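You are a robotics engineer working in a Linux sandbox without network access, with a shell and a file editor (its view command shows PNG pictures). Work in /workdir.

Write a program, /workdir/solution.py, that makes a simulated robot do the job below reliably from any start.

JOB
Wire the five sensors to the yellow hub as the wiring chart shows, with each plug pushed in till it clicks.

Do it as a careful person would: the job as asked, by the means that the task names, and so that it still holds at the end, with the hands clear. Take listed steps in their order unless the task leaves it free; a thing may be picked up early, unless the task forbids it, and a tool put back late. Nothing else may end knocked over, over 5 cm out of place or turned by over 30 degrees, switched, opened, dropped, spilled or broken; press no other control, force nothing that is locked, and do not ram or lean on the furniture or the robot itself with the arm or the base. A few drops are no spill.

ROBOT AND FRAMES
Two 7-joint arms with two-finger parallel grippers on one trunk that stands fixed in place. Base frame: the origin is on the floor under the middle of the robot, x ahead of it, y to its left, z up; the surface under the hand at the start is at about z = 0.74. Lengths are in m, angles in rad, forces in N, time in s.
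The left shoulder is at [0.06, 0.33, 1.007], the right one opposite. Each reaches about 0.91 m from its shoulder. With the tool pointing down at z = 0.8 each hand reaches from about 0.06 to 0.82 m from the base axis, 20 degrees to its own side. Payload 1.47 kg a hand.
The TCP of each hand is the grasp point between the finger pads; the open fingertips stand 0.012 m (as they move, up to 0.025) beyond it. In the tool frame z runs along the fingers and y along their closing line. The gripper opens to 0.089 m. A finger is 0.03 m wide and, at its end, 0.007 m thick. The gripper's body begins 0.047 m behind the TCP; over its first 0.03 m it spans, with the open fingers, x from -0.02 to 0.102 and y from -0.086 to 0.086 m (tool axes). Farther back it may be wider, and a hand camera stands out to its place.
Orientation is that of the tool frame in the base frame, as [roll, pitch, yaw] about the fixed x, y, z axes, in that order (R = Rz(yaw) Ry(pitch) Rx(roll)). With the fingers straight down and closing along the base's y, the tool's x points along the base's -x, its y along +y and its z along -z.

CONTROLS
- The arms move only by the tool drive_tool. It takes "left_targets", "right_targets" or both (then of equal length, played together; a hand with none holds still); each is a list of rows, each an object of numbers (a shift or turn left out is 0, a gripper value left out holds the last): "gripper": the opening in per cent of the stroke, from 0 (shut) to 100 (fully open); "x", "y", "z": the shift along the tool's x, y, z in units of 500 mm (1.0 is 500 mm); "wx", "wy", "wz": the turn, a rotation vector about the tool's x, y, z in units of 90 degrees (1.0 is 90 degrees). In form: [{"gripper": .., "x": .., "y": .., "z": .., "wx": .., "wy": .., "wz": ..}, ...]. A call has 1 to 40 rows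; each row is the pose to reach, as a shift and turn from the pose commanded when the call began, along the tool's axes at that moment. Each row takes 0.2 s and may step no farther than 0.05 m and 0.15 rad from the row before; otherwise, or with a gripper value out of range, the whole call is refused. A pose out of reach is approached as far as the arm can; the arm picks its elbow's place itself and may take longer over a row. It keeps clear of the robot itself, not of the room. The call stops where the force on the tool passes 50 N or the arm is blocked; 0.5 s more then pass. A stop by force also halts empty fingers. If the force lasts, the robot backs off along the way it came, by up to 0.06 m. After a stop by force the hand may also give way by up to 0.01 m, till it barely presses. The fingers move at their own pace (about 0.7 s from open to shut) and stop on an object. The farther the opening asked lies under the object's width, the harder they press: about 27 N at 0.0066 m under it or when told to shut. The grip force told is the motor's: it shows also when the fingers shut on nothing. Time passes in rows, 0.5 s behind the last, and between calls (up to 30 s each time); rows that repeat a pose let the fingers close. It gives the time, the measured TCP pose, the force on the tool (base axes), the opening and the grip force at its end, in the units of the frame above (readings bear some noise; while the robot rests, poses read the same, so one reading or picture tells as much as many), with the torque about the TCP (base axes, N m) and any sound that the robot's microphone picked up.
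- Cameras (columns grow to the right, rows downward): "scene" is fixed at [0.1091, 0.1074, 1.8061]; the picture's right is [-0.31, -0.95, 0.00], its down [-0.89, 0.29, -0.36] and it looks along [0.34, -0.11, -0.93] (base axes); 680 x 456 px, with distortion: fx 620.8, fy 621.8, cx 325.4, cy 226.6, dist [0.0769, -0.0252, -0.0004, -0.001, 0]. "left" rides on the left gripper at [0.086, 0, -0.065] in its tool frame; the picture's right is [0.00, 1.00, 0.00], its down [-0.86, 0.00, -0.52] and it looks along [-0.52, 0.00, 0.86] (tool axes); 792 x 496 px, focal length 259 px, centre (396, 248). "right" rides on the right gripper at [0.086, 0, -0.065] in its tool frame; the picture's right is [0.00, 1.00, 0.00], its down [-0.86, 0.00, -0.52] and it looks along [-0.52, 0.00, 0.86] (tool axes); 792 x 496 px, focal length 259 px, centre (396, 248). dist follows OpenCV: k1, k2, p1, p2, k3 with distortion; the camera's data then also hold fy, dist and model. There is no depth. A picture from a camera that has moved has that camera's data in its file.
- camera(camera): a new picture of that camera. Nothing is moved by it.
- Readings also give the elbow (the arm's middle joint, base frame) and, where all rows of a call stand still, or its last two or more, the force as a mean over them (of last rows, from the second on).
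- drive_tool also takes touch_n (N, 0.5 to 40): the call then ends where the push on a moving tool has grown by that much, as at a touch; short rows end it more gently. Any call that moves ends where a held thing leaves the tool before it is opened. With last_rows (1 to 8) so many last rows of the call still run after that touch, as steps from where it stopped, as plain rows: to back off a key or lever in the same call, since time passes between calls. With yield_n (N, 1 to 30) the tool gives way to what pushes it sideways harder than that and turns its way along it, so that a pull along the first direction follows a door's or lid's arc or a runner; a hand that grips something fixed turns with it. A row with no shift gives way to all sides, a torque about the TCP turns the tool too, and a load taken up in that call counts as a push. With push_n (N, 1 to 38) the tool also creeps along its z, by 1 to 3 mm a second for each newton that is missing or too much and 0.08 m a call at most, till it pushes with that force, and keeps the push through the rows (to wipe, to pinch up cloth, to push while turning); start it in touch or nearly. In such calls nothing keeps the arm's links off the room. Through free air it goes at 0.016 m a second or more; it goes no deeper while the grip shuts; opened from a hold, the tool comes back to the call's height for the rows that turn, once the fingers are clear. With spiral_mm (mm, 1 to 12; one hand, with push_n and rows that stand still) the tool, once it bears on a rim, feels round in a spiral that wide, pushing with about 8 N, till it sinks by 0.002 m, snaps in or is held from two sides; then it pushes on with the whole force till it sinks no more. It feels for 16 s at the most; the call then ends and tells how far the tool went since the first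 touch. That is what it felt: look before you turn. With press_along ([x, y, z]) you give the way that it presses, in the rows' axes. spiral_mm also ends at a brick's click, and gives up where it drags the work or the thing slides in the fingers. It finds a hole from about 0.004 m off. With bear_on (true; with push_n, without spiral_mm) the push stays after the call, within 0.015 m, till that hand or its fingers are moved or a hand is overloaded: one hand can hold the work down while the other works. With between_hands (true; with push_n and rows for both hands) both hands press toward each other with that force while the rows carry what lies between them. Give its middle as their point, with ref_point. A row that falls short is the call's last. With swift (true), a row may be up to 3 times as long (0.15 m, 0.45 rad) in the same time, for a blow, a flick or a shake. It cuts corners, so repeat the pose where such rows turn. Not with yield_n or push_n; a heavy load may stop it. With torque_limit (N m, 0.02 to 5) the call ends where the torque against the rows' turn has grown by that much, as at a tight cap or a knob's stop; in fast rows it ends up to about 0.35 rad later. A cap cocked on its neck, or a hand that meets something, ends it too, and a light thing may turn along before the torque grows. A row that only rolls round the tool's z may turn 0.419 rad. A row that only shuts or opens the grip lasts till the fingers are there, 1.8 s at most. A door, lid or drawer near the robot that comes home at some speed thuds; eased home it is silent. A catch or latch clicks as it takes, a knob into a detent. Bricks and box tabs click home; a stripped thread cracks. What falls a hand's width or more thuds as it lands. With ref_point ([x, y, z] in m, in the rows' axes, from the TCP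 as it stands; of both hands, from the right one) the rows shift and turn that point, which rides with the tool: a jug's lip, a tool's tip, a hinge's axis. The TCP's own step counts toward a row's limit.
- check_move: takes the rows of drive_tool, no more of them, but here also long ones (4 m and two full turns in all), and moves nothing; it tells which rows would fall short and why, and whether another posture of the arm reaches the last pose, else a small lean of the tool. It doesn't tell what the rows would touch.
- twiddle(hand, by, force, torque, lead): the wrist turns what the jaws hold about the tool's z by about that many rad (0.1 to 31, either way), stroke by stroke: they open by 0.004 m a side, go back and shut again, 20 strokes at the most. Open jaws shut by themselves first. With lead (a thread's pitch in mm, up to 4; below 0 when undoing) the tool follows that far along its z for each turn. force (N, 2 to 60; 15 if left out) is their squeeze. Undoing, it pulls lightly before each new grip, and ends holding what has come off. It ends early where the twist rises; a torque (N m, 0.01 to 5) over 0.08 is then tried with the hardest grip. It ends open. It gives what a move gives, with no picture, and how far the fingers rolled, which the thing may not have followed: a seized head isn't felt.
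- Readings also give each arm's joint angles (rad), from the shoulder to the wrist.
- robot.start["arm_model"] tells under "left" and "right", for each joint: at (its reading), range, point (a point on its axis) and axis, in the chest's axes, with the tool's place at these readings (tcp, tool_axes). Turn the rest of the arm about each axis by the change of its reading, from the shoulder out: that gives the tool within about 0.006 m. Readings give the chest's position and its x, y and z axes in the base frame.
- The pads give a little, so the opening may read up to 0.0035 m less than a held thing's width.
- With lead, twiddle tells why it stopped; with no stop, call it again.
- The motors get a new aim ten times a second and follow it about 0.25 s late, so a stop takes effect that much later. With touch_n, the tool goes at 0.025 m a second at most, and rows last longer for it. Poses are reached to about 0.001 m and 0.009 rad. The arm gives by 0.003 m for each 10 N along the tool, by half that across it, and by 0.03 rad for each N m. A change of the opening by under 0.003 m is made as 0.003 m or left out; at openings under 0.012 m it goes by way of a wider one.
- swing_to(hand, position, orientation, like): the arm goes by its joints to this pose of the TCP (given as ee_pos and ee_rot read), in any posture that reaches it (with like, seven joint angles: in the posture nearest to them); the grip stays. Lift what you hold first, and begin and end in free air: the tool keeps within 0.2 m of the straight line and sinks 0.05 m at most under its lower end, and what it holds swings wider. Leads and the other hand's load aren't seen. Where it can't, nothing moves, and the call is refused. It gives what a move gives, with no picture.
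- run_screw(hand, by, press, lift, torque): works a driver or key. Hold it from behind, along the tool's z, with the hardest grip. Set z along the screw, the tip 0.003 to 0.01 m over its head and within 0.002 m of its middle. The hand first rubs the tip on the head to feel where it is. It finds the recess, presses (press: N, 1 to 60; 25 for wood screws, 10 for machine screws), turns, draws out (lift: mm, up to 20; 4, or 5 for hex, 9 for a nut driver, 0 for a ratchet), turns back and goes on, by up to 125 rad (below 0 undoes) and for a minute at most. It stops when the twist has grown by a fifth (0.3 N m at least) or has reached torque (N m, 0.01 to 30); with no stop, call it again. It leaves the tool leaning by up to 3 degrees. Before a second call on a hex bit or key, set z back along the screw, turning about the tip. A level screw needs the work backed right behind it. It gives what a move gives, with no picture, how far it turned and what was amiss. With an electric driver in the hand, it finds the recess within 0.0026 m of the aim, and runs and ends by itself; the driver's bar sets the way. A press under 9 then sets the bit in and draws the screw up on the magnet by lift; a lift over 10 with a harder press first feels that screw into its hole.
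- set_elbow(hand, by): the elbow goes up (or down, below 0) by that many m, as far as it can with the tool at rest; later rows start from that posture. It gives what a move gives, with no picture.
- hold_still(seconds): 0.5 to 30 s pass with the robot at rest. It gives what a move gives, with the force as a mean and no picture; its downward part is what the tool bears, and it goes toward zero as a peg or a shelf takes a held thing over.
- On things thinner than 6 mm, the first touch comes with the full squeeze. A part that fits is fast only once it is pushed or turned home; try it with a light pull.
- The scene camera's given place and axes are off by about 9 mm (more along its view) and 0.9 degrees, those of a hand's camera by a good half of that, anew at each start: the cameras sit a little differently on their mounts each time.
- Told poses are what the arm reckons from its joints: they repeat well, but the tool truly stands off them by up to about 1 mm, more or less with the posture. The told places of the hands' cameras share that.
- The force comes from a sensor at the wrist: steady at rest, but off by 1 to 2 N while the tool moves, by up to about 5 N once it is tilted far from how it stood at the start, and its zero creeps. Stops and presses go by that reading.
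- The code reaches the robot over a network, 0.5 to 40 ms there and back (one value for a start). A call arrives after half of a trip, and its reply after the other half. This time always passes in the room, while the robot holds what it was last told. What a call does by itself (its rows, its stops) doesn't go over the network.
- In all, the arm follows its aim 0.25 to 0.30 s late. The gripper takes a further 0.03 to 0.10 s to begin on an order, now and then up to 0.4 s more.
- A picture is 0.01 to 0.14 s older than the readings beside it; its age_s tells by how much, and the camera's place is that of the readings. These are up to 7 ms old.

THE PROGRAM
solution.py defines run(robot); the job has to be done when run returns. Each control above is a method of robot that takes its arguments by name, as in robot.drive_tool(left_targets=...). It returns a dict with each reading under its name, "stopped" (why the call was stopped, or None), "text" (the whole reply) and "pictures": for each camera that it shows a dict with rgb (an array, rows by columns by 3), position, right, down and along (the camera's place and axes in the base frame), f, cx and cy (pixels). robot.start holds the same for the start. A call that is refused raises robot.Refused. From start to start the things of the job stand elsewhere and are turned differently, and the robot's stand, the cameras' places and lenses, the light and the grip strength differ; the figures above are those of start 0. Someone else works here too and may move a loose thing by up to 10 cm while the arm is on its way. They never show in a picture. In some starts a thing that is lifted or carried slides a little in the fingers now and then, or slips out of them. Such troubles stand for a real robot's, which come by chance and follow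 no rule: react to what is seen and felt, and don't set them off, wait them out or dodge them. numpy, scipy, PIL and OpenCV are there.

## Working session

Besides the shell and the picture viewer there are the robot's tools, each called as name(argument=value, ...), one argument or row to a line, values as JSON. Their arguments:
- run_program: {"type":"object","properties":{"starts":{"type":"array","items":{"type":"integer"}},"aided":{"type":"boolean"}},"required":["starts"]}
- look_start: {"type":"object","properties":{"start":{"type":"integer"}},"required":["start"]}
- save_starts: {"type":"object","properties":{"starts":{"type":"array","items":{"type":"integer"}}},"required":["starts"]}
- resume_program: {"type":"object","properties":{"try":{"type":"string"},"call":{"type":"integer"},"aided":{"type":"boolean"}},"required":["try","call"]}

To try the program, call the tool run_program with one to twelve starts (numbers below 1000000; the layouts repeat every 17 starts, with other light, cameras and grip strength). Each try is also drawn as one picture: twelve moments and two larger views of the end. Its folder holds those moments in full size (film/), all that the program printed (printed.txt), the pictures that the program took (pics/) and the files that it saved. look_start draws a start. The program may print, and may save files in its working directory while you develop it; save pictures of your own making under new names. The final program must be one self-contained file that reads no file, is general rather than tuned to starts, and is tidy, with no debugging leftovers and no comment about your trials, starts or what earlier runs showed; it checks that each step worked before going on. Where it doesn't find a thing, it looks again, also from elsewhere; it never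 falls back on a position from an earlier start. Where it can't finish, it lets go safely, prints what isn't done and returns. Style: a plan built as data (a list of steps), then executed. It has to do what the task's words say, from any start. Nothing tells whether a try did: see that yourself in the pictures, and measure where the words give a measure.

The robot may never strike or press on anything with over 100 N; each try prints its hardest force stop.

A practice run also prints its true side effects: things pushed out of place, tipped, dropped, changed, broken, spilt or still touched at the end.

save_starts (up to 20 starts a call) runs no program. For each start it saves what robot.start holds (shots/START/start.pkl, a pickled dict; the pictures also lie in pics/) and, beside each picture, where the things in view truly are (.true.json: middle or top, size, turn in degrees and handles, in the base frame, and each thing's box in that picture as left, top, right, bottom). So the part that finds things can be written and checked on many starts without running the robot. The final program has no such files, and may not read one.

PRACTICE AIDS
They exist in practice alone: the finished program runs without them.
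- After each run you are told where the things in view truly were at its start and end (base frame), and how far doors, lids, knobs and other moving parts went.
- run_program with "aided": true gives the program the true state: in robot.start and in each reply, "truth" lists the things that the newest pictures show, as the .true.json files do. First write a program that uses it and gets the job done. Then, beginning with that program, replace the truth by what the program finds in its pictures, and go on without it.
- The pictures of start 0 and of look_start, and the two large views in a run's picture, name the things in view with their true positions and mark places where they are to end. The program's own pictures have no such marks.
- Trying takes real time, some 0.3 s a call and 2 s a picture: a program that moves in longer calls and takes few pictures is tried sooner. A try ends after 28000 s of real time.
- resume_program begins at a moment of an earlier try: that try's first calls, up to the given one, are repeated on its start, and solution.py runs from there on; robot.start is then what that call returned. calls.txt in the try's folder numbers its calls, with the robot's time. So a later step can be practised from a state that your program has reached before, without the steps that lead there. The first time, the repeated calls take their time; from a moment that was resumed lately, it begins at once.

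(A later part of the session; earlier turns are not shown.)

```bash
cd /workdir/dev/src; cat d1_view.py d2_board.py d3_chart.py
```

```text
# ---------------------------------------------------------------- pictures

FREE_ROWS = 278  # the fingers never show above this row of a hand camera's picture


class View:
    """A hand camera's picture with the pose it was taken from; mount corrects how the camera sits."""

    def __init__(self, picture, tool=None, mount=np.zeros(6), neutral=np.zeros(2)):
        self.rgb = np.asarray(picture["rgb"], np.float32)
        self.told_place = np.array(picture["position"], float)
        self.told_axes = np.column_stack([picture[name] for name in ("right", "down", "along")])
        self.focal, self.centre = picture["f"], np.array([picture["cx"], picture["cy"]], float)
        self.tool, self.neutral = tool, neutral
        self.remount(mount)

    def remount(self, mount):
        self.place, self.axes = self.told_place + self.told_axes @ mount[:3], self.told_axes @ turn(mount[3:])
        return self

    def project(self, points):
        local = (points - self.place) @ self.axes
        return self.centre + self.focal * local[..., :2] / np.maximum(local[..., 2:], 1e-4)

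    def rays(self, pixels):
        """Directions through pixels, scaled to unit depth."""
        flat = (np.asarray(pixels, float) - self.centre) / self.focal
        return flat @ self.axes[:, :2].T + self.axes[:, 2]

    def on_level(self, pixels, z):
        rays = self.rays(pixels)
        return self.place + rays * (z - self.place[2]) / np.minimum(rays[..., 2:], -1e-3)

    def shows(self, points, rows=FREE_ROWS):
        pixels = self.project(points)
        return ((pixels > 2) & (pixels < [self.rgb.shape[1] - 3, rows])).all(-1)

    def sample(self, image, points):
        return map_coordinates(image, np.moveaxis(self.project(points)[..., ::-1], -1, 0), order=1)

    def patch(self, image, middle, first, second, halves, step):
        """A rectified piece of a plane, and its points."""
        a, b = (np.arange(-round(half / step), round(half / step) + 1) * step for half in halves)
        points = middle + a[:, None, None] * first + b[:, None] * second
        return self.sample(image, points), points

    @cached_property
    def red(self):
        return np.ascontiguousarray(self.rgb[..., 0])

    @cached_property
    def logs(self):
        return np.log(cv2.GaussianBlur(self.rgb, (0, 0), 0.6) + 10)

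    @cached_property
    def light(self):
        return self.logs.mean(2)

    @cached_property
    def chroma(self):
        """Red and blue against green, as complex numbers: the angle is the hue, the size the vividness."""
        cast = self.logs[..., ::2] - self.logs[..., 1:2] - self.neutral.astype(np.float32)
        return cast[..., 0] + 1j * cast[..., 1]

    def coloured(self, hue, least=0.2):
        """From 0 to 1: how surely each pixel has this hue."""
        turned = self.chroma * np.complex64(np.exp(-1j * hue))
        return np.clip((turned.real - least) / 0.3, 0, 1) * np.clip((0.42 - np.abs(np.angle(turned))) / 0.2, 0, 1)


def table_cast(view):
    """The chroma halfway between the table's and plain grey, from a view in which the table prevails."""
    logs = view.logs[view.light > np.percentile(view.light, 60)]
    return np.median(logs[:, ::2] - logs[:, 1:2], axis=0) + [-0.03, 0.07]


def edge(profile, step, around, reach, blur):
    """The offset from a profile's middle of its steepest rise within reach of around, or None."""
    slope = gaussian_filter1d(profile, blur / step, order=1)
    offsets = (np.arange(len(slope)) - (len(slope) - 1) / 2) * step
    inside = np.flatnonzero(np.abs(offsets - around) < reach)
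    k = inside[slope[inside].argmax()]
    if k in (inside[0], inside[-1]) or slope[k] <= 0:
        return None
    return offsets[k] + 0.5 * step * (slope[k - 1] - slope[k + 1]) / (slope[k - 1] - 2 * slope[k] + slope[k + 1])


# ---------------------------------------------------------------- finding the board

YELLOW = np.radians(-84)


def rough_board(views):
    """The board's pose from the yellow bar of its hub, or None."""
    step = 0.004
    xs, ys = np.arange(0.25, 1.0, step), np.arange(-0.6, 0.6, step)
    points = grid(xs, ys, [HUB[4] - 0.003]).reshape(len(xs), len(ys), 3)
    yellow = np.max([view.sample(view.coloured(YELLOW), points) for view in views], axis=0)
    u, v = np.mgrid[-50:51, -50:51] * step
    best = 0.3, None
    for yaw in np.radians(np.arange(-50, 51, 2)):
        a, b = np.abs(u * np.cos(yaw) + v * np.sin(yaw)), np.abs(v * np.cos(yaw) - u * np.sin(yaw))
        bar, around = (a < 0.028) & (b < 0.135), (a < 0.06) & (b < 0.17) & ((a > 0.036) | (b > 0.143))
        fit = cv2.filter2D(yellow, -1, (bar / bar.sum() - around / around.sum()).astype(np.float32))
        i, j = np.unravel_index(fit.argmax(), fit.shape)
        if fit[i, j] > best[0]:
            best = fit[i, j], Board(xs[i] + 0.012 * np.cos(yaw), ys[j] + 0.012 * np.sin(yaw), yaw)
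    return best[1]


def label_shifts(view, board, slack):
    """Where each dark label shows, as a shift from its expected place; NaN for those not found."""
    step, (ahead, left, _) = 0.001, turn(board.yaw * UP).T
    fits = []
    for middle, halves in zip(board.world(LABELS), LABEL_HALVES):
        n, m = (round(half / step) for half in halves)
        image, points = view.patch(view.red, middle, ahead, left, ((n + 36) * step, (m + 36) * step), step)
        image = cv2.morphologyEx(np.log(image + 15), cv2.MORPH_OPEN, np.ones((5, 5)))
        u, v = np.mgrid[-n - 4:n + 5, -m - 4:m + 5]
        out = np.maximum(np.abs(u) - n, np.abs(v) - m)
        contrasts = []
        for side in (u >= n - 3, -u >= n - 3, v >= m - 3, -v >= m - 3):
            outer = side & (out > 0) & (out < 4) & ((np.abs(u) <= n) | (np.abs(v) <= m))
            inner = side & (out < 0) & (out > -3)
            kernel = (outer / outer.sum() - inner / inner.sum()).astype(np.float32)
            contrasts.append(cv2.matchTemplate(image, kernel, cv2.TM_CCORR))
        whole = cv2.erode(view.shows(points).astype(np.uint8), np.ones(u.shape, np.uint8))[n + 4:-n - 4, m + 4:-m - 4]
        fits.append(np.maximum(np.mean(contrasts, 0) + np.min(contrasts, 0), 0) * whole)
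    votes = sum(cv2.GaussianBlur(cv2.dilate(np.minimum(fit, 1.5), np.ones((slack, slack))), (0, 0), 2) for fit in fits)
    cells = np.moveaxis(np.indices(votes.shape), 0, -1)
    near = np.linalg.norm(cells - cells.reshape(-1, 2)[votes.argmax()], axis=2) <= slack
    shifts = np.full((len(fits), 3), np.nan)
    for shift, fit in zip(shifts, fits):
        if (fit * near).max() > 0.4:
            shift[:] = (cells.reshape(-1, 2)[(fit * near).argmax()] - 32) * step @ np.array([ahead, left])
    return shifts


def label_pixels(view, board, slack):
    """The pixel of each label's middle, from its four edges; NaN for those not found."""
    step, reach, (ahead, left, _) = 0.00025, 0.003, turn(board.yaw * UP).T
    pixels, rim = np.full((len(LABELS), 2), np.nan), 28
    for pixel, middle, halves in zip(pixels, board.world(LABELS) + label_shifts(view, board, slack), LABEL_HALVES):
        if np.isnan(middle[0]):
            continue
        image, points = view.patch(view.red, middle, ahead, left, np.add(halves, 0.005), step)
        profiles = np.percentile(image[:, rim:-rim], 15, axis=1), np.percentile(image[rim:-rim], 30, axis=0)
        sides = [edge(sign * profile, step, sign * half, reach, 0.0005)
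                 for profile, half in zip(profiles, halves) for sign in (-1, 1)]
        if None in sides or not view.shows(points[16:-16, 16:-16]).all():
            continue
        sides = np.reshape(sides, (2, 2))
        if (np.abs(sides[:, 1] - sides[:, 0] - np.multiply(2, halves)) < [0.003, 0.005]).all():
            pixel[:] = view.project(middle + sides.mean(1) @ np.array([ahead, left]))
    return pixels


FINGER_CORNERS = np.array([(FINGER_HALF, -0.0517, 0.0101), (FINGER_HALF, 0.0517, 0.0101)])  # of the open hand


def finger_pixels(views):
    """The pixels of the open fingers' outer corners, from the brightest that the views show around them."""
    view, brightest = views[0], np.max([view.red for view in views], axis=0)
    place, axes = view.tool
    pixels, step = np.full((2, 2), np.nan), 0.0001
    for pixel, corner in zip(pixels, FINGER_CORNERS):
        middle, onward, outward = place + axes @ corner, axes[:, 2], axes[:, 1] * np.sign(corner[1])
        image, _ = view.patch(brightest, middle, onward, outward, (0.01, 0.01), step)
        end = edge(image[:, 50:80].mean(1), step, 0, 0.005, 0.0004)
        if end is not None:
            row = round(100 + end / step)
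            side = edge(image[row - 40:row - 15].mean(0), step, 0, 0.003, 0.0004)
            if side is not None:
                pixel[:] = view.project(middle + end * onward + side * outward)
    return pixels


def calibrate(views, board):
    """The board's pose and each hand camera's mount from lists of views, one list a hand; None if in doubt."""
    shots = [(hand, view) for hand, own in enumerate(views) for view in own]
    x = np.r_[board.x, board.y, board.yaw, np.zeros(12 + 3 * len(shots))]

    def mounted(x):
        return [view.remount(x[3 + 6 * hand:9 + 6 * hand]) for hand, view in shots]

    def misses(x):
        marks = Board(*x[:3]).world(LABELS)
        parts = [view.project(marks + slip) - seen for view, slip, seen in zip(mounted(x), x[15:].reshape(-1, 3), labels)]
        parts += [(own[0].project(own[0].tool[0] + FINGER_CORNERS @ own[0].tool[1].T) - seen) / 2
                  for own, seen in zip(views, fingers)]
        priors = x[3:15] / np.tile([0.005, 0.005, 0.01, 0.01, 0.01, 0.01], 2), x[15:] / 0.0005
        return np.concatenate([np.nan_to_num(np.vstack(parts).ravel()) / 0.2, *priors])

    fingers = np.full((2, 2, 2), np.nan)
    for slack in (13, 9, 7):
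        labels = np.array([label_pixels(view, Board(*x[:3]), slack) for view in mounted(x)])
        if slack < 9:
            fingers = [finger_pixels(own) for own in views]
        x = least_squares(misses, x, loss="soft_l1", x_scale=0.001).x
    agree = (np.abs(misses(x)[:labels.size]).reshape(labels.shape) < 4).all(2) & np.isfinite(labels[..., 0])
    hands = np.array([hand for hand, _ in shots])
    if min(agree[hands == hand].sum() for hand in (0, 1)) < 12:
        return None
    return Board(*x[:3]), x[3:15].reshape(2, 6)


# ---------------------------------------------------------------- finding and reading the chart

SHEET = (0.21, 0.316)  # half its width, and its length up the slope
SHEET_LEAN = np.radians(34)
LINES = 0.0485 + 0.0395 * np.arange(5)


def on_sheet(pose, across, upward):
    """Points of the sheet; its pose is the x and y of the middle of its lower edge, and its yaw."""
    pose = np.asarray(pose)[..., None, :]
    back, foot = level(pose[..., 2]), pose * [1, 1, 0] + TABLE * UP
    slope = back * np.sin(SHEET_LEAN) + UP * np.cos(SHEET_LEAN)
    return foot + np.asarray(across)[:, None] * np.cross(back, UP) + np.asarray(upward)[:, None] * slope


def ink(image, size):
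    """How much darker each pixel is than the paper around it."""
    return 1 - (image + 10) / (cv2.morphologyEx(image, cv2.MORPH_CLOSE, np.ones((size, size))) + 10)


def chart_pose(view, board):
    """The pose at which the sheet's five lines of word, arrow and digit fit the picture, or None."""
    shaft = spread(-0.045, 0.075, 0.03)
    groups = [(shaft, [0], 1), (shaft, [-0.011, 0.011], -1), ([0.086], [-0.002, 0.002], 0.3), ([0.108, 0.155], [0], -0.4),
              ([0.122, 0.13], [-0.008, 0.008], 0.3), ([-0.17, -0.155, -0.14], [-0.006, 0.006], 0.3), ([-0.062], [0], -0.2)]
    marks = [(x, line + dy, weight / len(xs) / len(dys) / 5) for xs, dys, weight in groups
             for x in xs for dy in dys for line in LINES]
    marks += [(x, line, -0.2 / len(shaft)) for x in shaft for line in (2 * LINES[0] - LINES[1], 2 * LINES[4] - LINES[3])]
    across, upward, weights = np.array(marks).T
    dark = ink(view.red, 11)
    poses = [board.x, board.y, board.yaw] + grid(spread(0.02, 0.36, 0.005), spread(-0.27, 0.27, 0.02), spread(-0.7, 0.7, 0.05))

    def score(blur):
        image = cv2.GaussianBlur(dark, (0, 0), blur)
        return lambda poses: view.sample(image, on_sheet(poses, across, upward)) @ weights

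    fine = score(1.0)
    fits = [climb(fine, pose, [0.003, 0.008, 0.03]) for pose in poses[np.argsort(-score(2.0)(poses))[:100]]]
    pose, match = max(fits, key=lambda fit: fit[1])
    return pose if match > 0.2 else None


def chart_balls(pose):
    return np.pad(on_sheet(pose, *grid(spread(-SHEET[0], SHEET[0], 0.02), spread(0, SHEET[1], 0.02)).T), ((0, 0), (0, 1)))


def lettering(strokes):
    """The writing in a picture of strokes, cut to its box and brought to a standard size, level and contrast."""
    count, parts, stats, _ = cv2.connectedComponentsWithStats((strokes > 0.5 * np.percentile(strokes, 99)).astype(np.uint8))
    tall = np.flatnonzero((stats[:, 3] > 0.42 * len(strokes)) & (stats[:, 3] < len(strokes)) & (np.arange(count) > 0))
    x, y, width, height = cv2.boundingRect(np.isin(parts, tall).astype(np.uint8))
    if not width:
        return np.zeros(24 * 96)
    image = cv2.GaussianBlur(cv2.resize(strokes[y:y + height, x:x + width], (96, 24)), (0, 0), 1.2).ravel()
    return unit(image - image.mean())


def chart_ports(view, pose, board_views, board):
    """For each sensor, the socket of the port that the chart gives it; None unless every line reads clearly."""
    foot, right, slope = on_sheet(pose, [0, 1, 0], [0, 0, 1])
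    written = [lettering(ink(view.patch(view.red, on_sheet(pose, [x], [line])[0], foot - slope, right - foot,
                                        (0.021, half), 0.0005)[0], 31))
               for x, half in ((-0.13, 0.074), (0.13, 0.028)) for line in LINES]
    ahead, left, _ = turn(board.yaw * UP).T
    likeness = np.full((10, 10), -1.0)
    for seen in board_views:
        for k, (middle, halves) in enumerate(zip(board.world(LABELS), LABEL_HALVES)):
            image, points = seen.patch(seen.red, middle, -ahead, -left, np.subtract(halves, 0.0008), 0.00025)
            if seen.shows(points).all():
                likeness[k] = np.maximum(likeness[k], written @ lettering(image - np.percentile(image, 10)))
    orders = []
    for block in (likeness[:5, :5], likeness[5:, 5:]):
        lines = linear_sum_assignment(-block)[1]
        if (block.argmax(1) != lines).any() or block.max(1).min() < 0.6:
            return None
        orders.append(lines)
    return 5 + np.argsort(orders[1])[orders[0]]
```

```bash
cd /workdir/dev/src; cat d4_plugs.py e_plan.py
```

```text
# ---------------------------------------------------------------- finding plugs

def plug_pattern():
    """Sample points of a plug: distance from the tip, offset sideways and toward the eye, and weights."""
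    body, tail = np.arange(24.5, 40, 2.5), [49, 52, 55]
    groups = [(grid(body, [-6, -3, 0, 3, 6], [7.5]), 0.30, 0), (grid([24.5], [-4, 0, 4], [7.5]), 0.15, 0),
              (grid(tail, [-1, 1], [3]), 0.15, 0), (grid([44], [-3.5, 3.5], [5.5]), 0.05, 0),
              (grid([21.3], [-4, 0, 4], [7.5]), -0.15, 0), (grid([13, 16, 19], [-5, 0, 5], [7.5]), -0.15, 0),
              (grid(body, [-9.5, 9.5], [7.5]), -0.25, 0), (grid(tail, [-5.5, 5.5], [3]), -0.15, 0),
              (grid([2, 5, 8], [-2.5, 2.5], [4.5]), -0.1, 0.15), (grid([2, 5], [-8, 8], [4.5]), 0, -0.1)]
    s, side, radius = np.vstack([points for points, _, _ in groups]).T / 1000
    weights = np.vstack([np.tile([colour, dark], (len(points), 1)) / len(points) for points, colour, dark in groups])
    return s, side, np.sqrt(np.maximum(radius ** 2 - side ** 2, 0)), weights.T / 0.8


PATTERN = plug_pattern()


def posed(params):
    """Plugs from rows of the body's x, y, z, heading and rise."""
    way = level(params[..., 3]) * np.cos(params[..., 4:]) + UP * np.sin(params[..., 4:])
    return Plug(params[..., :3] + 0.033 * way, way)


def plug_score(views, hue):
    """A function that rates rows of plug parameters by how well the views bear them out, up to about 1."""
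    s, side, toward, weights = PATTERN
    masks = [(cv2.GaussianBlur(view.coloured(hue), (0, 0), 0.8),
              np.clip((np.percentile(view.light[::4, ::4], 75) - view.light - 0.2) / 0.5, 0, 1)) for view in views]

    def score(params):
        plugs, total = posed(params), 0
        for view, images in zip(views, masks):
            across = unit(np.cross(plugs.way, view.place - params[:, :3]))[:, None]
            way = plugs.way[:, None]
            points = plugs.tip[:, None] - s[:, None] * way + side[:, None] * across + toward[:, None] * np.cross(across, way)
            total = total + sum(view.sample(image, points) @ weight for image, weight in zip(images, weights))
        return total / len(views)
    return score


def blobs(view, hue):
    """Pixels in the middle of patches of this hue that are about as thick as a plug's body near the table."""
    mask = cv2.morphologyEx((view.coloured(hue) > 0.4).astype(np.uint8), cv2.MORPH_CLOSE, np.ones((3, 3)))
    thickness = cv2.GaussianBlur(cv2.distanceTransform(mask, cv2.DIST_L2, 5), (0, 0), 1)
    pixels = np.argwhere((thickness > 2.2) & (thickness == cv2.dilate(thickness, np.ones((9, 9)))))[:, ::-1]
    depth = (view.on_level(pixels, TABLE + PLUG_RADIUS) - view.place) @ view.axes[:, 2]
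    radius = thickness[pixels[:, 1], pixels[:, 0]] * depth / view.focal
    return pixels[(radius > 0.0045) & (radius < 0.0125) & (depth < 0.6)]


def distinct(plugs):
    kept = []
    for plug in sorted(plugs, key=lambda plug: -plug.match):
        if all(np.linalg.norm(plug.at(0.033) - other.at(0.033)) > 0.0125 for other in kept):
            kept.append(plug)
    return kept


def fit_plug(score, trials, steps):
    """The plug that fits best, starting from the best of the trials."""
    params, match = climb(score, trials[score(trials).argmax()], steps, 3)
    return replace(posed(params), match=match)


FLAT_STEPS, FREE_STEPS = [0.0012, 0.0012, 0, 0.08, 0], [0.0012, 0.0012, 0.002, 0.08, 0.12]


def plug_trials(middles, rises):
    turns = grid(HEADINGS, rises, [-0.004, 0, 0.004])
    return np.vstack([np.column_stack([middle + turns[:, 2:] * level(turns[:, 0]), turns[:, :2]]) for middle in middles])


def lying_plugs(view, hue, board):
    """The plugs of this hue that seem to lie flat on the table, each with the hue that it shows, the surest first."""
    score, plugs = plug_score([view], hue), []
    for middle in view.on_level(blobs(view, hue), TABLE + PLUG_RADIUS):
        if board.gap(middle) > 0:
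            plug = fit_plug(score, plug_trials([middle], [0]), FLAT_STEPS)
            plug.hue = np.angle(view.sample(view.chroma, plug.at(np.array([0.028, 0.033, 0.038])) + 0.005 * UP).mean())
            plugs.append(plug)
    return distinct([plug for plug in plugs if plug.match > 0.55])


def leads_in(view, board):
    """The leads that lie in a view with both of their plugs."""
    hues = {round(plug.hue, 1) for hue in np.radians(np.arange(0, 360, 15)) for plug in lying_plugs(view, hue, board)}
    plugs, leads = distinct([plug for hue in hues for plug in lying_plugs(view, hue, board)]), []
    while plugs:
        alike = [plug for plug in plugs if abs(wrap(plug.hue - plugs[0].hue)) < 0.25]
        plugs = [plug for plug in plugs if plug not in alike]
        if len(alike) > 1 and alike[0].match + alike[1].match > 1.36:
            leads.append(Lead(alike[0].hue + wrap(alike[1].hue - alike[0].hue) / 2, alike[:2]))
    return leads


def plugs_in_space(views, hue, board):
    """The plugs of this hue that two views agree on, wherever they lie or hang, the surest first."""
    score, plugs, done = plug_score(views, hue), [], []
    heights = TABLE + PLUG_RADIUS + np.arange(0, 0.085, 0.004)
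    for view, other in (views, views[::-1]):
        mask = cv2.GaussianBlur(other.coloured(hue), (0, 0), 2.5)
        for pixel in blobs(view, hue):
            middles = view.on_level(pixel, heights[:, None])
            agreement = other.sample(mask, middles)
            best = np.argsort(-agreement)[:4]
            if agreement.max() < 0.6 or any(np.linalg.norm(middles[best[0]] - middle) < 0.007 for middle in done):
                continue
            done.append(middles[best[0]])
            plug = fit_plug(score, plug_trials(middles[best], np.radians([-80, -55, -30, -12, 0, 12, 30])), FREE_STEPS)
            if plug.middle[2] < TABLE + 0.014 and board.gap(plug.at(np.array([0, 0.05]))).min() > 0:
                flat = fit_plug(score, plug_trials(middles[:1], [0]), FLAT_STEPS)
                plug = flat if flat.match > plug.match - 0.06 else plug
            plugs.append(plug)
    return distinct([plug for plug in plugs if plug.match > 0.5])


def closer_look(view, hue, plug):
    """A plug's pose made more exact by a near view, or None where it is not as expected."""
    start = np.r_[plug.at(0.033), bearing(plug.way), np.arcsin(plug.way[2])]
    trials = start + grid(*[spread(-0.006, 0.006, 0.003)] * 2, [0], [-0.15, 0, 0.15], [0])
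    seen = fit_plug(plug_score([view], hue), trials, FLAT_STEPS)
    return seen if seen.match > 0.5 and np.linalg.norm(seen.middle - plug.middle) < 0.008 else None


def covered_spots(views, hue, board):
    """Points of the table beside the board that show this hue in all the views."""
    points = board.world(grid(spread(-0.26, 0.2, 0.002), spread(-0.6, 0.6, 0.002), [TABLE + 0.003]))
    points = points[np.min([view.sample(view.coloured(hue, 0.15), points) for view in views], axis=0) > 0.25]
    return np.unique(np.round(points[board.gap(points) > 0] / 0.004), axis=0) * 0.004


def held_plug(view, hue, expected):
    """The plug in the fingers, in tool axes, from where its coloured body begins; None if it does not show so."""
    place, axes = view.tool
    plug, step = Plug(place + axes @ expected.tip, axes @ expected.way), 0.0002
    across = axes[:, 1]
    face = PLUG_RADIUS * np.cross(plug.way, across)
    face *= np.sign(face @ axes[:, 0])
    image, _ = view.patch(view.coloured(hue), plug.at(NUT[1]) + face, -plug.way, across, (0.02, 0.0045), step)
    profile = np.median(image, axis=1)
    slide = edge(profile, step, 0, 0.011, 0.0008)
    if slide is None:
        return None
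    k = round(len(profile) / 2 + slide / step)
    if profile[k + 10:k + 40].mean() - profile[k - 40:k - 10].mean() < 0.5:
        return None
    return Plug(expected.at(slide), expected.way)


def socket_hole(view, top):
    """Where the socket's dark hole shows inside its bright ring, or None."""
    step, ahead, left = 0.0002, level(0.0), level(np.pi / 2)
    image, points = view.patch(view.light, top, ahead, left, (0.0102, 0.0102), step)
    u, v = np.mgrid[-31:32, -31:32] * step
    radius, sector = np.hypot(u, v), np.floor(np.arctan2(v, u) / np.pi * 2) % 4
    contrasts = []
    for k in range(4):
        hole, ring = ((sector == k) & (np.abs(radius - middle) < 0.0007) for middle in (0.0039, 0.0055))
        contrasts.append(cv2.matchTemplate(image, (ring / ring.sum() - hole / hole.sum()).astype(np.float32), cv2.TM_CCORR))
    fit = np.mean(contrasts, 0) + np.min(contrasts, 0)
    i, j = np.unravel_index(fit.argmax(), fit.shape)
    return points[31 + i, 31 + j] if np.min(contrasts, 0)[i, j] > 0.06 else None


# ---------------------------------------------------------------- choosing poses

SLANT = np.radians(60)  # of the fingers toward the plug's tip, in the grasp that can plug it in
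OPENING = 0.025
CAMERA = np.array([0.086, 0.0, -0.065])
SIGHT = unit([-0.216, 0.0, 0.976])  # through the middle of the rows that the fingers leave free
HEEL = np.array([-FINGER_HALF, 0.0, FINGER_END])  # the fingers' lowest corner in a slanted grasp


def grasp_pose(plug, slant, flipped=False, depth=0.0055):
    """The grasp whose lowest corner is depth under the plug's axis; flipped puts the camera at the cable's end."""
    sign, heading, rise = np.where(flipped, -1.0, 1.0), bearing(plug.way), np.arcsin(plug.way[..., 2])
    axes = frame(heading + np.pi * flipped, sign * (slant + rise))
    corner = plug.at(0.043 - 0.013 * slant / SLANT) + depth * frame(heading, rise)[..., 2]
    return corner - apply(axes, HEEL * np.stack([sign, sign, np.abs(sign)], -1)), axes


def in_tool(plug, place, axes):
    return Plug((plug.tip - place) @ axes, plug.way @ axes)


def seat_pose(held, tip, heading):
    """The pose that stands a held plug upright with its tip at the given place."""
    axes = frame(heading, np.arctan2(held.way[2], held.way[0]) - np.pi / 2)
    return tip - apply(axes, held.tip), axes


FLAT_PLUG = Plug(np.zeros(3), level(0.0))
USUAL_HOLD = in_tool(FLAT_PLUG, *grasp_pose(FLAT_PLUG, SLANT, depth=0.0065))


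def crowding(gaps, least, ample):
    """A cost that grows as gaps shrink below ample, and is infinite below least."""
    return np.where(gaps < least, np.inf, np.clip((ample - gaps) / (ample - least), 0, None) ** 2)


@dataclass
class Choices:
    """Postures with their costs, and which of the poses asked for each one reaches."""
    index: np.ndarray
    q: np.ndarray
    cost: np.ndarray

    def __len__(self):
        return len(self.cost)


def choices(arm, places, axes, costs, balls):
    usable = np.flatnonzero(np.isfinite(costs))
    if not len(usable):
        return Choices(usable, np.zeros((0, 7)), np.zeros(0))
    index, q, strain = arm.chain.postures(places[usable], axes[usable])
    cost = costs[usable[index]] + strain + crowding(arm_clearance(arm.chain, q, balls), 0.005, 0.04)
    keep = np.isfinite(cost) & (strain < 2.5)
    return Choices(usable[index[keep]], q[keep], cost[keep])


def effort(a, b):
    """The cost of going from each of the postures a to each of the postures b."""
    return 0.25 * np.abs(a[:, None, 6] - b[:, 6]) + 0.1 * np.abs(a[:, None, :6] - b[:, :6]).sum(2)


def viewpoints(arm, target, distance, heading, lean, balls, freedom):
    """Postures from which the arm's camera sees a target, the cheaper the nearer to the given heading and lean."""
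    headings, leans = grid(HEADINGS[::2] + heading, np.radians([0, -10, -20, -30, 10]) + lean).T
    axes = frame(headings, leans)
    places = target - apply(axes, CAMERA + distance * SIGHT)
    costs = (wrap(headings - heading) / freedom) ** 2 + ((leans - lean) / 0.4) ** 2
    near = costs < 4
    costs[near] += crowding(clearance(places[near], axes[near], STROKE, balls), 0.025, 0.05)
    return choices(arm, places, axes, np.where(near, costs, np.inf), balls)


def seatings(arm, top, held, source, balls):
    """Postures that push a held plug home, the cheaper the more the hand keeps out of a cable coming from source."""
    places, axes = seat_pose(held, top - SEATED_DEPTH * UP, HEADINGS)
    costs = 2 * crowding(clearance(places, axes, OPENING, balls), 0.002, 0.015)
    return choices(arm, places + 0.03 * UP, axes, costs + 0.5 * (1 + np.cos(HEADINGS - bearing(source - top))), balls)


def slanted_grasps(arm, plugs, costs, seats, balls):
    """Slanted grasps of any of the plugs; their costs include the best seating that may follow."""
    places, axes = grasp_pose(plugs, SLANT)
    costs = costs + crowding(clearance(places, axes, OPENING, balls), 0.002, 0.01) + (0 if len(seats) else np.inf)
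    found = choices(arm, places, axes, costs, balls)
    if len(found):
        found.cost += (effort(found.q, seats.q) + seats.cost).min(1)
    return found


def stages(board, lead, plug, litter):
    """Ways for the plug to lie on the table beside the board, with the costs of bringing it there."""
    x, y, heading = grid(spread(-0.16, 0.0, 0.04), np.outer([1, -1], spread(0.23, 0.41, 0.03)).ravel(), HEADINGS[::2]).T
    way = level(heading)
    laid = Plug(board.world(np.column_stack([x, y, np.full(len(x), TABLE + PLUG_RADIUS)])) + 0.028 * way, way)
    costs = 4 * np.linalg.norm(laid.middle - plug.middle, axis=1) + 0.4 * np.abs(wrap(heading - bearing(plug.way)))
    costs += np.minimum(3 * crowding(laid.gaps(litter).min(1, initial=1), 0.015, 0.04), 4)
    costs += crowding(board.gap(laid.at(np.array([[0], [0.08]]))).min(0), 0.015, 0.04)
    for socket in lead.sockets:
        costs += crowding(0.34 - np.linalg.norm((laid.at(0.1) - board.socket(socket))[:, :2], axis=1), 0, 0.08)
    keep = np.argsort(costs)[:400]
    return laid[keep], costs[keep]


@dataclass
class Route:
    """How a plug gets into the slanted grasp: at once, or by way of a stage where it is laid down."""
    cost: float
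    arm: Arm
    plug: Plug
    q: np.ndarray
    slant: float = SLANT
    flipped: bool = False
    stage: Plug = None
    stage_q: np.ndarray = None
    taker: Arm = None


def routes(arms, board, lead, plug, socket, balls, litter):
    """The best routes of each kind for bringing a plug to a socket."""
    laid, lay_costs = stages(board, lead, plug, litter)
    slants, flips = grid(np.radians([0, 20, 40, 60]), [0, 1]).T
    places, axes = grasp_pose(plug, slants, flips)
    costs = 1.0 + flips + 0.3 * slants + 2 * crowding(clearance(places, axes, OPENING, balls), -0.002, 0.006)
    picks = [choices(arm, places, axes, costs, balls) for arm in arms]
    for taker in arms:
        seats = seatings(taker, board.socket(socket), USUAL_HOLD, plug.at(0.12), balls)
        if plug.flat and plug.gaps(litter).min(initial=1) > 0.021:
            found = slanted_grasps(taker, plug[None], 0.0, seats, balls)
            yield from (Route(cost, taker, plug, q) for q, cost in zip(found.q, found.cost))
        takes = slanted_grasps(taker, laid, lay_costs, seats, balls)
        for arm, pick in zip(arms, picks):
            if len(takes) and len(pick):
                take, grasp = grid(np.argsort(takes.cost)[:20], np.argsort(pick.cost)[:4]).T
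                stage, slant, flipped = laid[takes.index[take]], slants[pick.index[grasp]], flips[pick.index[grasp]]
                places, axes = grasp_pose(stage, slant, flipped)
                costs = takes.cost[take] + pick.cost[grasp] + crowding(clearance(places, axes, OPENING, balls), 0.002, 0.01)
                lays = choices(arm, places, axes, costs + 1.5 * (arm is not taker), balls)
                for k, q, cost in zip(lays.index, lays.q, lays.cost):
                    cost += effort(pick.q[grasp[[k]]], q[None])[0, 0]
                    if arm is taker and not flipped[k]:
                        cost += 2 * max(0, abs(q[6] - takes.q[take[k], 6]) - 1.5)
                    yield Route(cost, arm, plug, pick.q[grasp[k]], slant[k], bool(flipped[k]), stage[k], q, taker)
```

```bash
cd /workdir/dev/src; cat f1_cell.py f2_survey.py f3_wiring.py g_run.py
```

```text
# ---------------------------------------------------------------- moving about

class Cell:
    """The robot with what it knows of the things."""

    def __init__(self, robot):
        self.robot = robot
        self.readings = dict(robot.start)
        self.arms = [Arm(robot, side, self.readings) for side in ("left", "right")]
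        self.board = None
        self.chart = np.zeros((0, 4))
        self.leads = []

    def obstacles(self, but=None):
        plugs = [plug for lead in self.leads for plug in lead.loose if plug is not but]
        plugs += [Plug(self.board.socket(s) - SEATED_DEPTH * UP, -UP) for lead in self.leads for s in lead.sockets]
        fixed = [self.board.balls()] if self.board else []
        return np.vstack(fixed + [self.chart] + [plug.balls() for plug in plugs])

    def canopy(self):
        """The obstacles with the room that cables take up over their sockets."""
        arches = [[*(self.board.socket(s) + 0.07 * UP), 0.04] for lead in self.leads for s in lead.sockets]
        return np.vstack([self.obstacles()] + arches)

    def park(self, arm):
        place = np.array([[0.36, 0.42 * arm.sign, 1.08]])
        self.swing_over(arm, arm.chain.solve(place, frame([0.0], 0.0), arm.chain.REST)[0][0])

    def make_room(self, arm):
        other = self.arms[arm is self.arms[0]]
        if other.place[1] * other.sign < 0.38 or other.place[2] < 1.0:
            self.park(other)

    def travel(self, arm, q):
        self.make_room(arm)
        self.swing_over(arm, q)

    def swing_over(self, arm, q):
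        """Take the empty hand to a posture by the lowest way that is clear: up, across and down."""
        ends, balls, ways = np.array([arm.joints, q]), self.canopy(), []
        places, axes, _, _ = arm.chain.forward(ends)
        for height in (0.87, 0.92, 0.97, 1.02, 1.07, 1.12):
            lifts = np.maximum(height - places[:, 2], 0)
            high, strain = arm.chain.solve(places + lifts[:, None] * UP, axes, ends)
            high[lifts == 0] = ends[lifts == 0]
            if np.isfinite(strain[lifts > 0]).all():
                between = np.linspace(*high, 20)[1:-1]
                path, tools, _, _ = arm.chain.forward(between)
                gap = min(clearance(path, tools, STROKE, balls).min(), path[:, 2].min() - TABLE - 0.06,
                          arm_clearance(arm.chain, between, balls).min())
                ways.append((min(gap, 0.025), -height, lifts, high[1]))
                if gap > 0.025:
                    break
        if not ways:
            raise Trouble(f"the {arm.side} arm has no way to its goal")
        _, _, lifts, above = max(ways, key=lambda way: way[:2])
        if lifts[0] > 0.005:
            arm.shift(lifts[0] * UP)
        arm.swing(above)
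        if lifts[1] > 0.005:
            arm.go((places[1], axes[1]))

    def snap(self, arm):
        picture = self.robot.camera(camera=arm.side)["pictures"][arm.side]
        return View(picture, (arm.place, arm.axes), arm.mount, arm.cast)

    def look(self, arms, target, distance, heading, lean=0.0, freedom=0.6):
        """A picture of a target by whichever of the arms gets there most easily, and that arm."""
        best, balls = (np.inf,), self.canopy()
        for arm in arms:
            found = viewpoints(arm, target, distance, heading, lean, balls, freedom)
            if len(found):
                costs = found.cost + effort(arm.joints[None], found.q)[0] + 3 * max(0, -arm.sign * target[1])
                best = min(best, (costs.min(), arm, found.q[costs.argmin()]), key=lambda option: option[0])
        if np.isinf(best[0]):
            raise Trouble(f"no hand can look at {np.round(target, 2)}")
        _, arm, q = best
        self.travel(arm, q)
        return self.snap(arm), arm

    def look_twice(self, target, distance, heading):
        """Two pictures of a target from places side by side."""
        view, arm = self.look(self.arms, target, distance, heading, freedom=1.2)
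        places, axes = arm.place + np.outer([0.12, -0.12], arm.axes[:, 1]), np.array([arm.axes] * 2)
        q, strain = arm.chain.solve(places, axes, arm.joints)
        costs = strain + 2 * crowding(clearance(places, axes, STROKE, self.canopy()), 0.02, 0.05)
        if np.isinf(costs.min()):
            raise Trouble("there is no room for a second view")
        arm.drive((places[costs.argmin()], arm.axes))
        return [view, self.snap(arm)]

    def carry(self, arm, held, q, goal, height):
        """Bring the held plug to a pose, no lower than height on the way, turning the way that posture q needs."""
        (heading, lean), (last_heading, last_lean) = angles(arm.axes), angles(goal[1])
        yaw = arm.chain.yaw_between(arm.joints, q)
        yaw += wrap(last_heading - heading - yaw)
        start, end = arm.place + arm.axes @ held.middle, goal[0] + goal[1] @ held.middle
        shares = np.linspace(0, 1, int(max(abs(yaw) / 0.3, np.linalg.norm(end - start) / 0.04)) + 3)
        axes = frame(heading + yaw * shares, lean + (last_lean - lean) * shares)
        places = start + (end - start) * shares[:, None] - axes @ held.middle
        places[:, 2] = np.maximum(places[:, 2], height - (axes @ held.tip)[:, 2])
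        arm.go(*zip(places, axes), goal)


# ---------------------------------------------------------------- taking stock

class Survey(Cell):
    """The steps that find the things."""

    def __init__(self, robot):
        super().__init__(robot)
        self.chart_view, self.board_views, self.ports = None, [], None

    def find_board(self, attempt):
        if attempt:
            target = np.array([0.62, 0.2 * (-1) ** attempt, TABLE])
            views = [self.look(self.arms, target, 0.48, np.pi, np.radians(-20))[0]]
        else:
            views = [View(self.robot.start["pictures"][arm.side], neutral=arm.cast) for arm in self.arms]
        self.board = rough_board(views)
        if self.board is None:
            raise Trouble("the yellow hub is not in sight")

    def find_chart(self, attempt):
        target = self.board.world([0.18, (0, 0.08, -0.08)[attempt % 3], 0.87])
        self.chart_view, _ = self.look(self.arms, target, 0.39 + 0.01 * attempt, np.pi + self.board.yaw, np.radians(-45))
        pose = chart_pose(self.chart_view, self.board)
        if pose is None:
            raise Trouble("the chart is not in sight")
        self.chart, self.sheet = chart_balls(pose), pose

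    def measure_board(self, attempt):
        """Find the board exactly, and with it how the two hand cameras sit."""
        views = []
        for arm in self.arms:
            arm.grip(STROKE)
            target = self.board.world([-0.09, (0.02 + 0.02 * attempt) * arm.sign, 0.76])
            views.append([self.look([arm], target, distance, np.pi + self.board.yaw + arm.sign * heading, lean)[0]
                          for distance, heading, lean in ((0.25, 0.17, 0.0), (0.26, 1.3, 0.09), (0.17, 0.52, -0.26))])
        self.board = rough_board([own[0] for own in views]) or self.board
        result = calibrate(views, self.board)
        if result is None:
            raise Trouble("the board's labels do not show clearly")
        self.board, (self.arms[0].mount, self.arms[1].mount) = result
        self.board_views += views[0] + views[1]

    def read_chart(self, attempt):
        if attempt:
            self.find_chart(attempt)
        self.ports = chart_ports(self.chart_view, self.sheet, self.board_views, self.board)
        if self.ports is None:
            raise Trouble("the chart does not read clearly")

    def find_leads(self, attempt):
        x, y = ((-0.1, 0.38), (0.0, 0.3), (-0.15, 0.5), (-0.2, 0.28))[attempt % 4]
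        for arm in self.arms[::-1]:
            view, _ = self.look([arm], self.board.world([x, y * arm.sign, TABLE]), 0.38, np.pi, freedom=0.4)
            for lead in leads_in(view, self.board):
                own_side = self.board.local(lead.loose[0].tip)[1] * arm.sign > 0
                if own_side and all(abs(wrap(lead.hue - other.hue)) > 0.25 for other in self.leads):
                    self.leads.append(lead)
        if len(self.leads) < len(self.ports):
            raise Trouble(f"only {len(self.leads)} leads are in sight")

    def rescan(self, target, distance, heading):
        """Look at a place and bring up to date what is known of the leads; returns those of which a loose plug shows."""
        views, seen = self.look_twice(target, distance, heading), []
        for lead in self.leads:
            lead.spots = covered_spots(views, lead.hue, self.board)
            if len(lead.sockets) < 2:
                seated = [self.board.socket(socket) + 0.017 * UP for socket in lead.sockets]
                plugs = [plug for plug in plugs_in_space(views, lead.hue, self.board)
                         if all(np.linalg.norm(plug.middle - place) > 0.015 for place in seated)]
                if plugs:
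                    lead.loose = plugs[:2 - len(lead.sockets)]
                    seen.append(lead)
        return seen

    def find(self, lead):
        """Find a loose plug of the lead: where one was last seen, else all around the board."""
        last = np.mean([plug.at(0.06) for plug in lead.loose], axis=0) * [1, 1, 0] + TABLE * UP
        side = np.sign(self.board.local(last)[1])
        around = [(-0.08, 0.15 * side), (0.08, 0.2 * side), (-0.1, 0.38 * side), (-0.08, -0.15 * side),
                  (0.08, -0.2 * side), (-0.22, 0.2 * side), (-0.1, -0.38 * side)]
        for target in [last] + [self.board.world([x, y, TABLE]) for x, y in around]:
            try:
                if lead in self.rescan(target, 0.32, np.pi):
                    return
            except Trouble as trouble:
                print(trouble)
        raise Trouble("no loose plug of the lead is in sight")


# ---------------------------------------------------------------- handling plugs

@dataclass
class Wire:
    """One line of the chart: its two sockets, the side of the board whose lead is to join them, and that lead."""
    sockets: tuple
    side: int
    lead: Lead = None


class Wiring(Survey):
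    """The steps that move plugs."""

    def litter(self, lead, plug):
        """The covered spots of the table, without the plug's own."""
        own = lead.spots[plug.gaps(lead.spots, 0.1) > 0.0125]
        return np.vstack([own] + [other.spots for other in self.leads if other is not lead])

    def best_route(self, lead, socket):
        options = [(route.cost + 8 * self.board.gap(plug.middle), route) for plug in lead.loose for route in routes(
            self.arms, self.board, lead, plug, socket, self.obstacles(but=plug), self.litter(lead, plug))]
        cost, route = min(options, key=lambda option: option[0], default=(np.inf, None))
        if np.isinf(cost):
            raise Trouble("no hand can get at the plug")
        return route

    def close_on(self, arm, plug, slant, flipped):
        """From just above the grasp: go down to the plug and grip it. Returns how it lies in the hand."""
        if slant == SLANT and plug.flat:
            place, axes = grasp_pose(plug, slant, flipped, PLUG_RADIUS - 0.002)
            arm.go((place, axes), step=0.01)
            if arm.shift(-0.005 * UP, step=0.001, touch_n=2.5):
                table = (arm.place + arm.axes @ HEEL)[2]
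                plug = replace(plug, tip=plug.tip + np.clip(table - TABLE, -0.003, 0.003) * UP)
                arm.shift(0.001 * UP)
        else:
            arm.drive(grasp_pose(plug, slant, flipped), step=0.005, touch_n=3)
        arm.grip(0)
        if not arm.holds_plug:
            raise Trouble("the fingers did not close on the plug")
        return in_tool(plug, arm.place, arm.axes)

    def pick_up(self, lead, route):
        arm, (place, axes) = route.arm, grasp_pose(route.plug, route.slant, route.flipped)
        near = place + 0.04 * UP - 0.03 * axes[:, 2]
        self.travel(arm, arm.chain.solve(near[None], axes[None], route.q)[0][0])
        plug = closer_look(self.snap(arm), lead.hue, route.plug)
        if plug is None:
            raise Trouble("the plug is not where it was seen")
        place, axes = grasp_pose(plug, route.slant, route.flipped)
        arm.go((place + 0.02 * UP, axes), opening=OPENING, step=0.012)
        return self.close_on(arm, plug, route.slant, route.flipped)

    def lay_down(self, arm, held, route):
        place, axes = grasp_pose(route.stage, route.slant, route.flipped)
        start = arm.place + arm.axes @ held.middle
        across = self.board.gap(np.linspace(start, route.stage.middle, 20)).min() < 0.03
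        self.carry(arm, held, route.stage_q, (place + 0.012 * UP, axes), 0.86 if across else TABLE + 0.035)
        arm.shift(-0.014 * UP, step=0.003, touch_n=2)

    def regrasp(self, arm, plug, slant):
        """Keep the plug on the table between the loosened fingers while they tilt to the slanted grasp."""
        arm.grip(0.02)
        arm.go(*[grasp_pose(plug, tilt, depth=0.005) for tilt in np.linspace(slant, SLANT, 10)])
        return self.close_on(arm, plug, SLANT, False)

    def take(self, lead, socket):
        """Get a plug of the lead into the slanted grasp of a hand that can reach the socket."""
        for _ in range(4):
            self.find(lead)
            route = self.best_route(lead, socket)
            arm, held = route.arm, self.pick_up(lead, route)
            if route.stage is not None:
                self.lay_down(arm, held, route)
                lead.loose[lead.loose.index(route.plug)] = route.plug = route.stage
                if route.flipped or route.taker is not arm:
                    self.let_go(arm)
                    continue
                held = self.regrasp(arm, route.stage, route.slant)
            return arm, route.plug, held
        raise Trouble("the plug does not come to lie within reach")

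    def let_go(self, arm):
        arm.grip(OPENING)
        arm.shift(0.03 * UP - 0.05 * arm.axes[:, 2], step=0.02)

    def hover(self, arm, lead, plug, held, socket):
        """Bring the plug over the socket and look at both. Returns the heading, the hold and the socket's top."""
        top = self.board.socket(socket)
        seats = seatings(arm, top, held, plug.at(0.12), self.obstacles(but=plug))
        if not len(seats):
            raise Trouble("the hand cannot stand the plug over its socket")
        best = (effort(arm.joints[None], seats.q)[0] + seats.cost).argmin()
        heading = HEADINGS[seats.index[best]]
        height = 0.86 if any(other.sockets for other in self.leads) else 0.82
        self.carry(arm, held, seats.q[best], seat_pose(held, top + 0.045 * UP, heading), height)
        view = self.snap(arm)
        held, hole = held_plug(view, lead.hue, held), socket_hole(view, top)
        if held is None:
            raise Trouble("the plug does not sit right in the fingers")
        if hole is not None:
            top = hole + 0.5 * ((top - hole) @ level(heading)) * level(heading)
        return heading, held, top

    def insert(self, arm, heading, held, top):
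        """Feel the plug into the socket and push it till it clicks."""
        heard = len(arm.sounds)
        arm.go(seat_pose(held, top + 0.004 * UP, heading), step=0.012)
        if not arm.shift(-0.014 * UP, step=0.002, touch_n=3):
            raise Trouble("the plug met no socket")
        touch = arm.place[2]
        arm.send([{}] * 3, push_n=7, spiral_mm=4, press_along=(-UP @ arm.axes).tolist(), ref_point=held.tip.tolist())
        if touch - arm.place[2] < 0.0013:
            raise Trouble("the plug did not find the hole")
        for travel in (0.013, 0.004):
            arm.shift(-travel * UP, step=0.001, yield_n=1)
            if arm.heard("snap", heard):
                return
        raise Trouble("the plug did not click")

    def put_back(self, arm, lead, held, plug):
        """Draw the plug out of a socket that it would not go into, and lay it where it was taken from."""
        arm.shift(0.03 * UP, step=0.005, yield_n=2)
        place, axes = grasp_pose(plug, SLANT)
        _, q, _ = arm.chain.postures(place[None], axes[None])
        self.carry(arm, held, q[effort(arm.joints[None], q)[0].argmin()], (place + 0.025 * UP, axes), 0.86)
        arm.shift(-0.027 * UP, step=0.003, touch_n=2)

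    def plug_in(self, wire, end, attempt):
        lead, socket = wire.lead, wire.sockets[end]
        try:
            arm, plug, held = self.take(lead, socket)
            try:
                self.insert(arm, *self.hover(arm, lead, plug, held, socket))
            except Trouble:
                if arm.holds_plug:
                    self.put_back(arm, lead, held, plug)
                raise
            lead.sockets.append(socket)
            lead.loose = [other for other in lead.loose if other is not plug] or [plug]
        finally:
            for arm in self.arms:
                if arm.place[2] < 0.9:
                    self.let_go(arm)

    def choose_lead(self, wire, attempt):
        """The unused lead nearest to the board, if possible on the wire's side of it."""
        def cost(lead):
            y = np.mean([self.board.local(plug.middle)[1] for plug in lead.loose])
            return abs(y) + (y * wire.side < 0)

        wire.lead = min((lead for lead in self.leads if not lead.sockets), key=cost)

    def clear_hands(self, attempt):
        for arm in self.arms:
            self.park(arm)


# ---------------------------------------------------------------- the plan

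@dataclass
class Step:
    """What to do, and how often to try; the action raises Trouble when its check fails."""
    what: str
    action: callable
    arguments: tuple = ()
    tries: int = 4


def survey_plan(job):
    return [Step("find the board", job.find_board), Step("find the chart", job.find_chart),
            Step("measure the board", job.measure_board), Step("read the chart", job.read_chart),
            Step("find the leads", job.find_leads)]


def wiring_plan(job):
    """The chart's lines from the middle of the board outward, each served by a lead from its own side."""
    on_left = sum(job.board.local(lead.loose[0].middle)[1] > 0 for lead in job.leads)
    pairs = sorted(enumerate(job.ports), key=lambda pair: -SOCKETS[list(pair), 1].sum())
    sides = [1 if k < on_left else -1 for k in range(len(pairs))]
    wires = [Wire(tuple(sorted(pair, key=lambda s: -side * SOCKETS[s, 1])), side) for pair, side in zip(pairs, sides)]
    steps = []
    for wire in sorted(wires, key=lambda wire: abs(SOCKETS[list(wire.sockets), 1].sum())):
        names = [f"sensor {s + 1} from the left" if s < 5 else f"port {s - 4}" for s in wire.sockets]
        steps.append(Step(f"choose a lead from {names[0]} to {names[1]}", job.choose_lead, (wire,)))
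        steps += [Step(f"plug it into {name}", job.plug_in, (wire, end), tries=6) for end, name in enumerate(names)]
    return steps + [Step("clear the hands", job.clear_hands)]


def execute(plan):
    """Do the steps in turn; returns those that are not done."""
    for number, step in enumerate(plan):
        for attempt in range(step.tries):
            try:
                step.action(*step.arguments, attempt)
                print(f"done: {step.what}")
                break
            except Trouble as trouble:
                print(f"{step.what}: {trouble}")
        else:
            return plan[number:]
    return []


def run(robot):
    job = Wiring(robot)
    undone = execute(survey_plan(job)) or execute(wiring_plan(job))
    for step in undone:
        print(f"NOT DONE: {step.what}")
```

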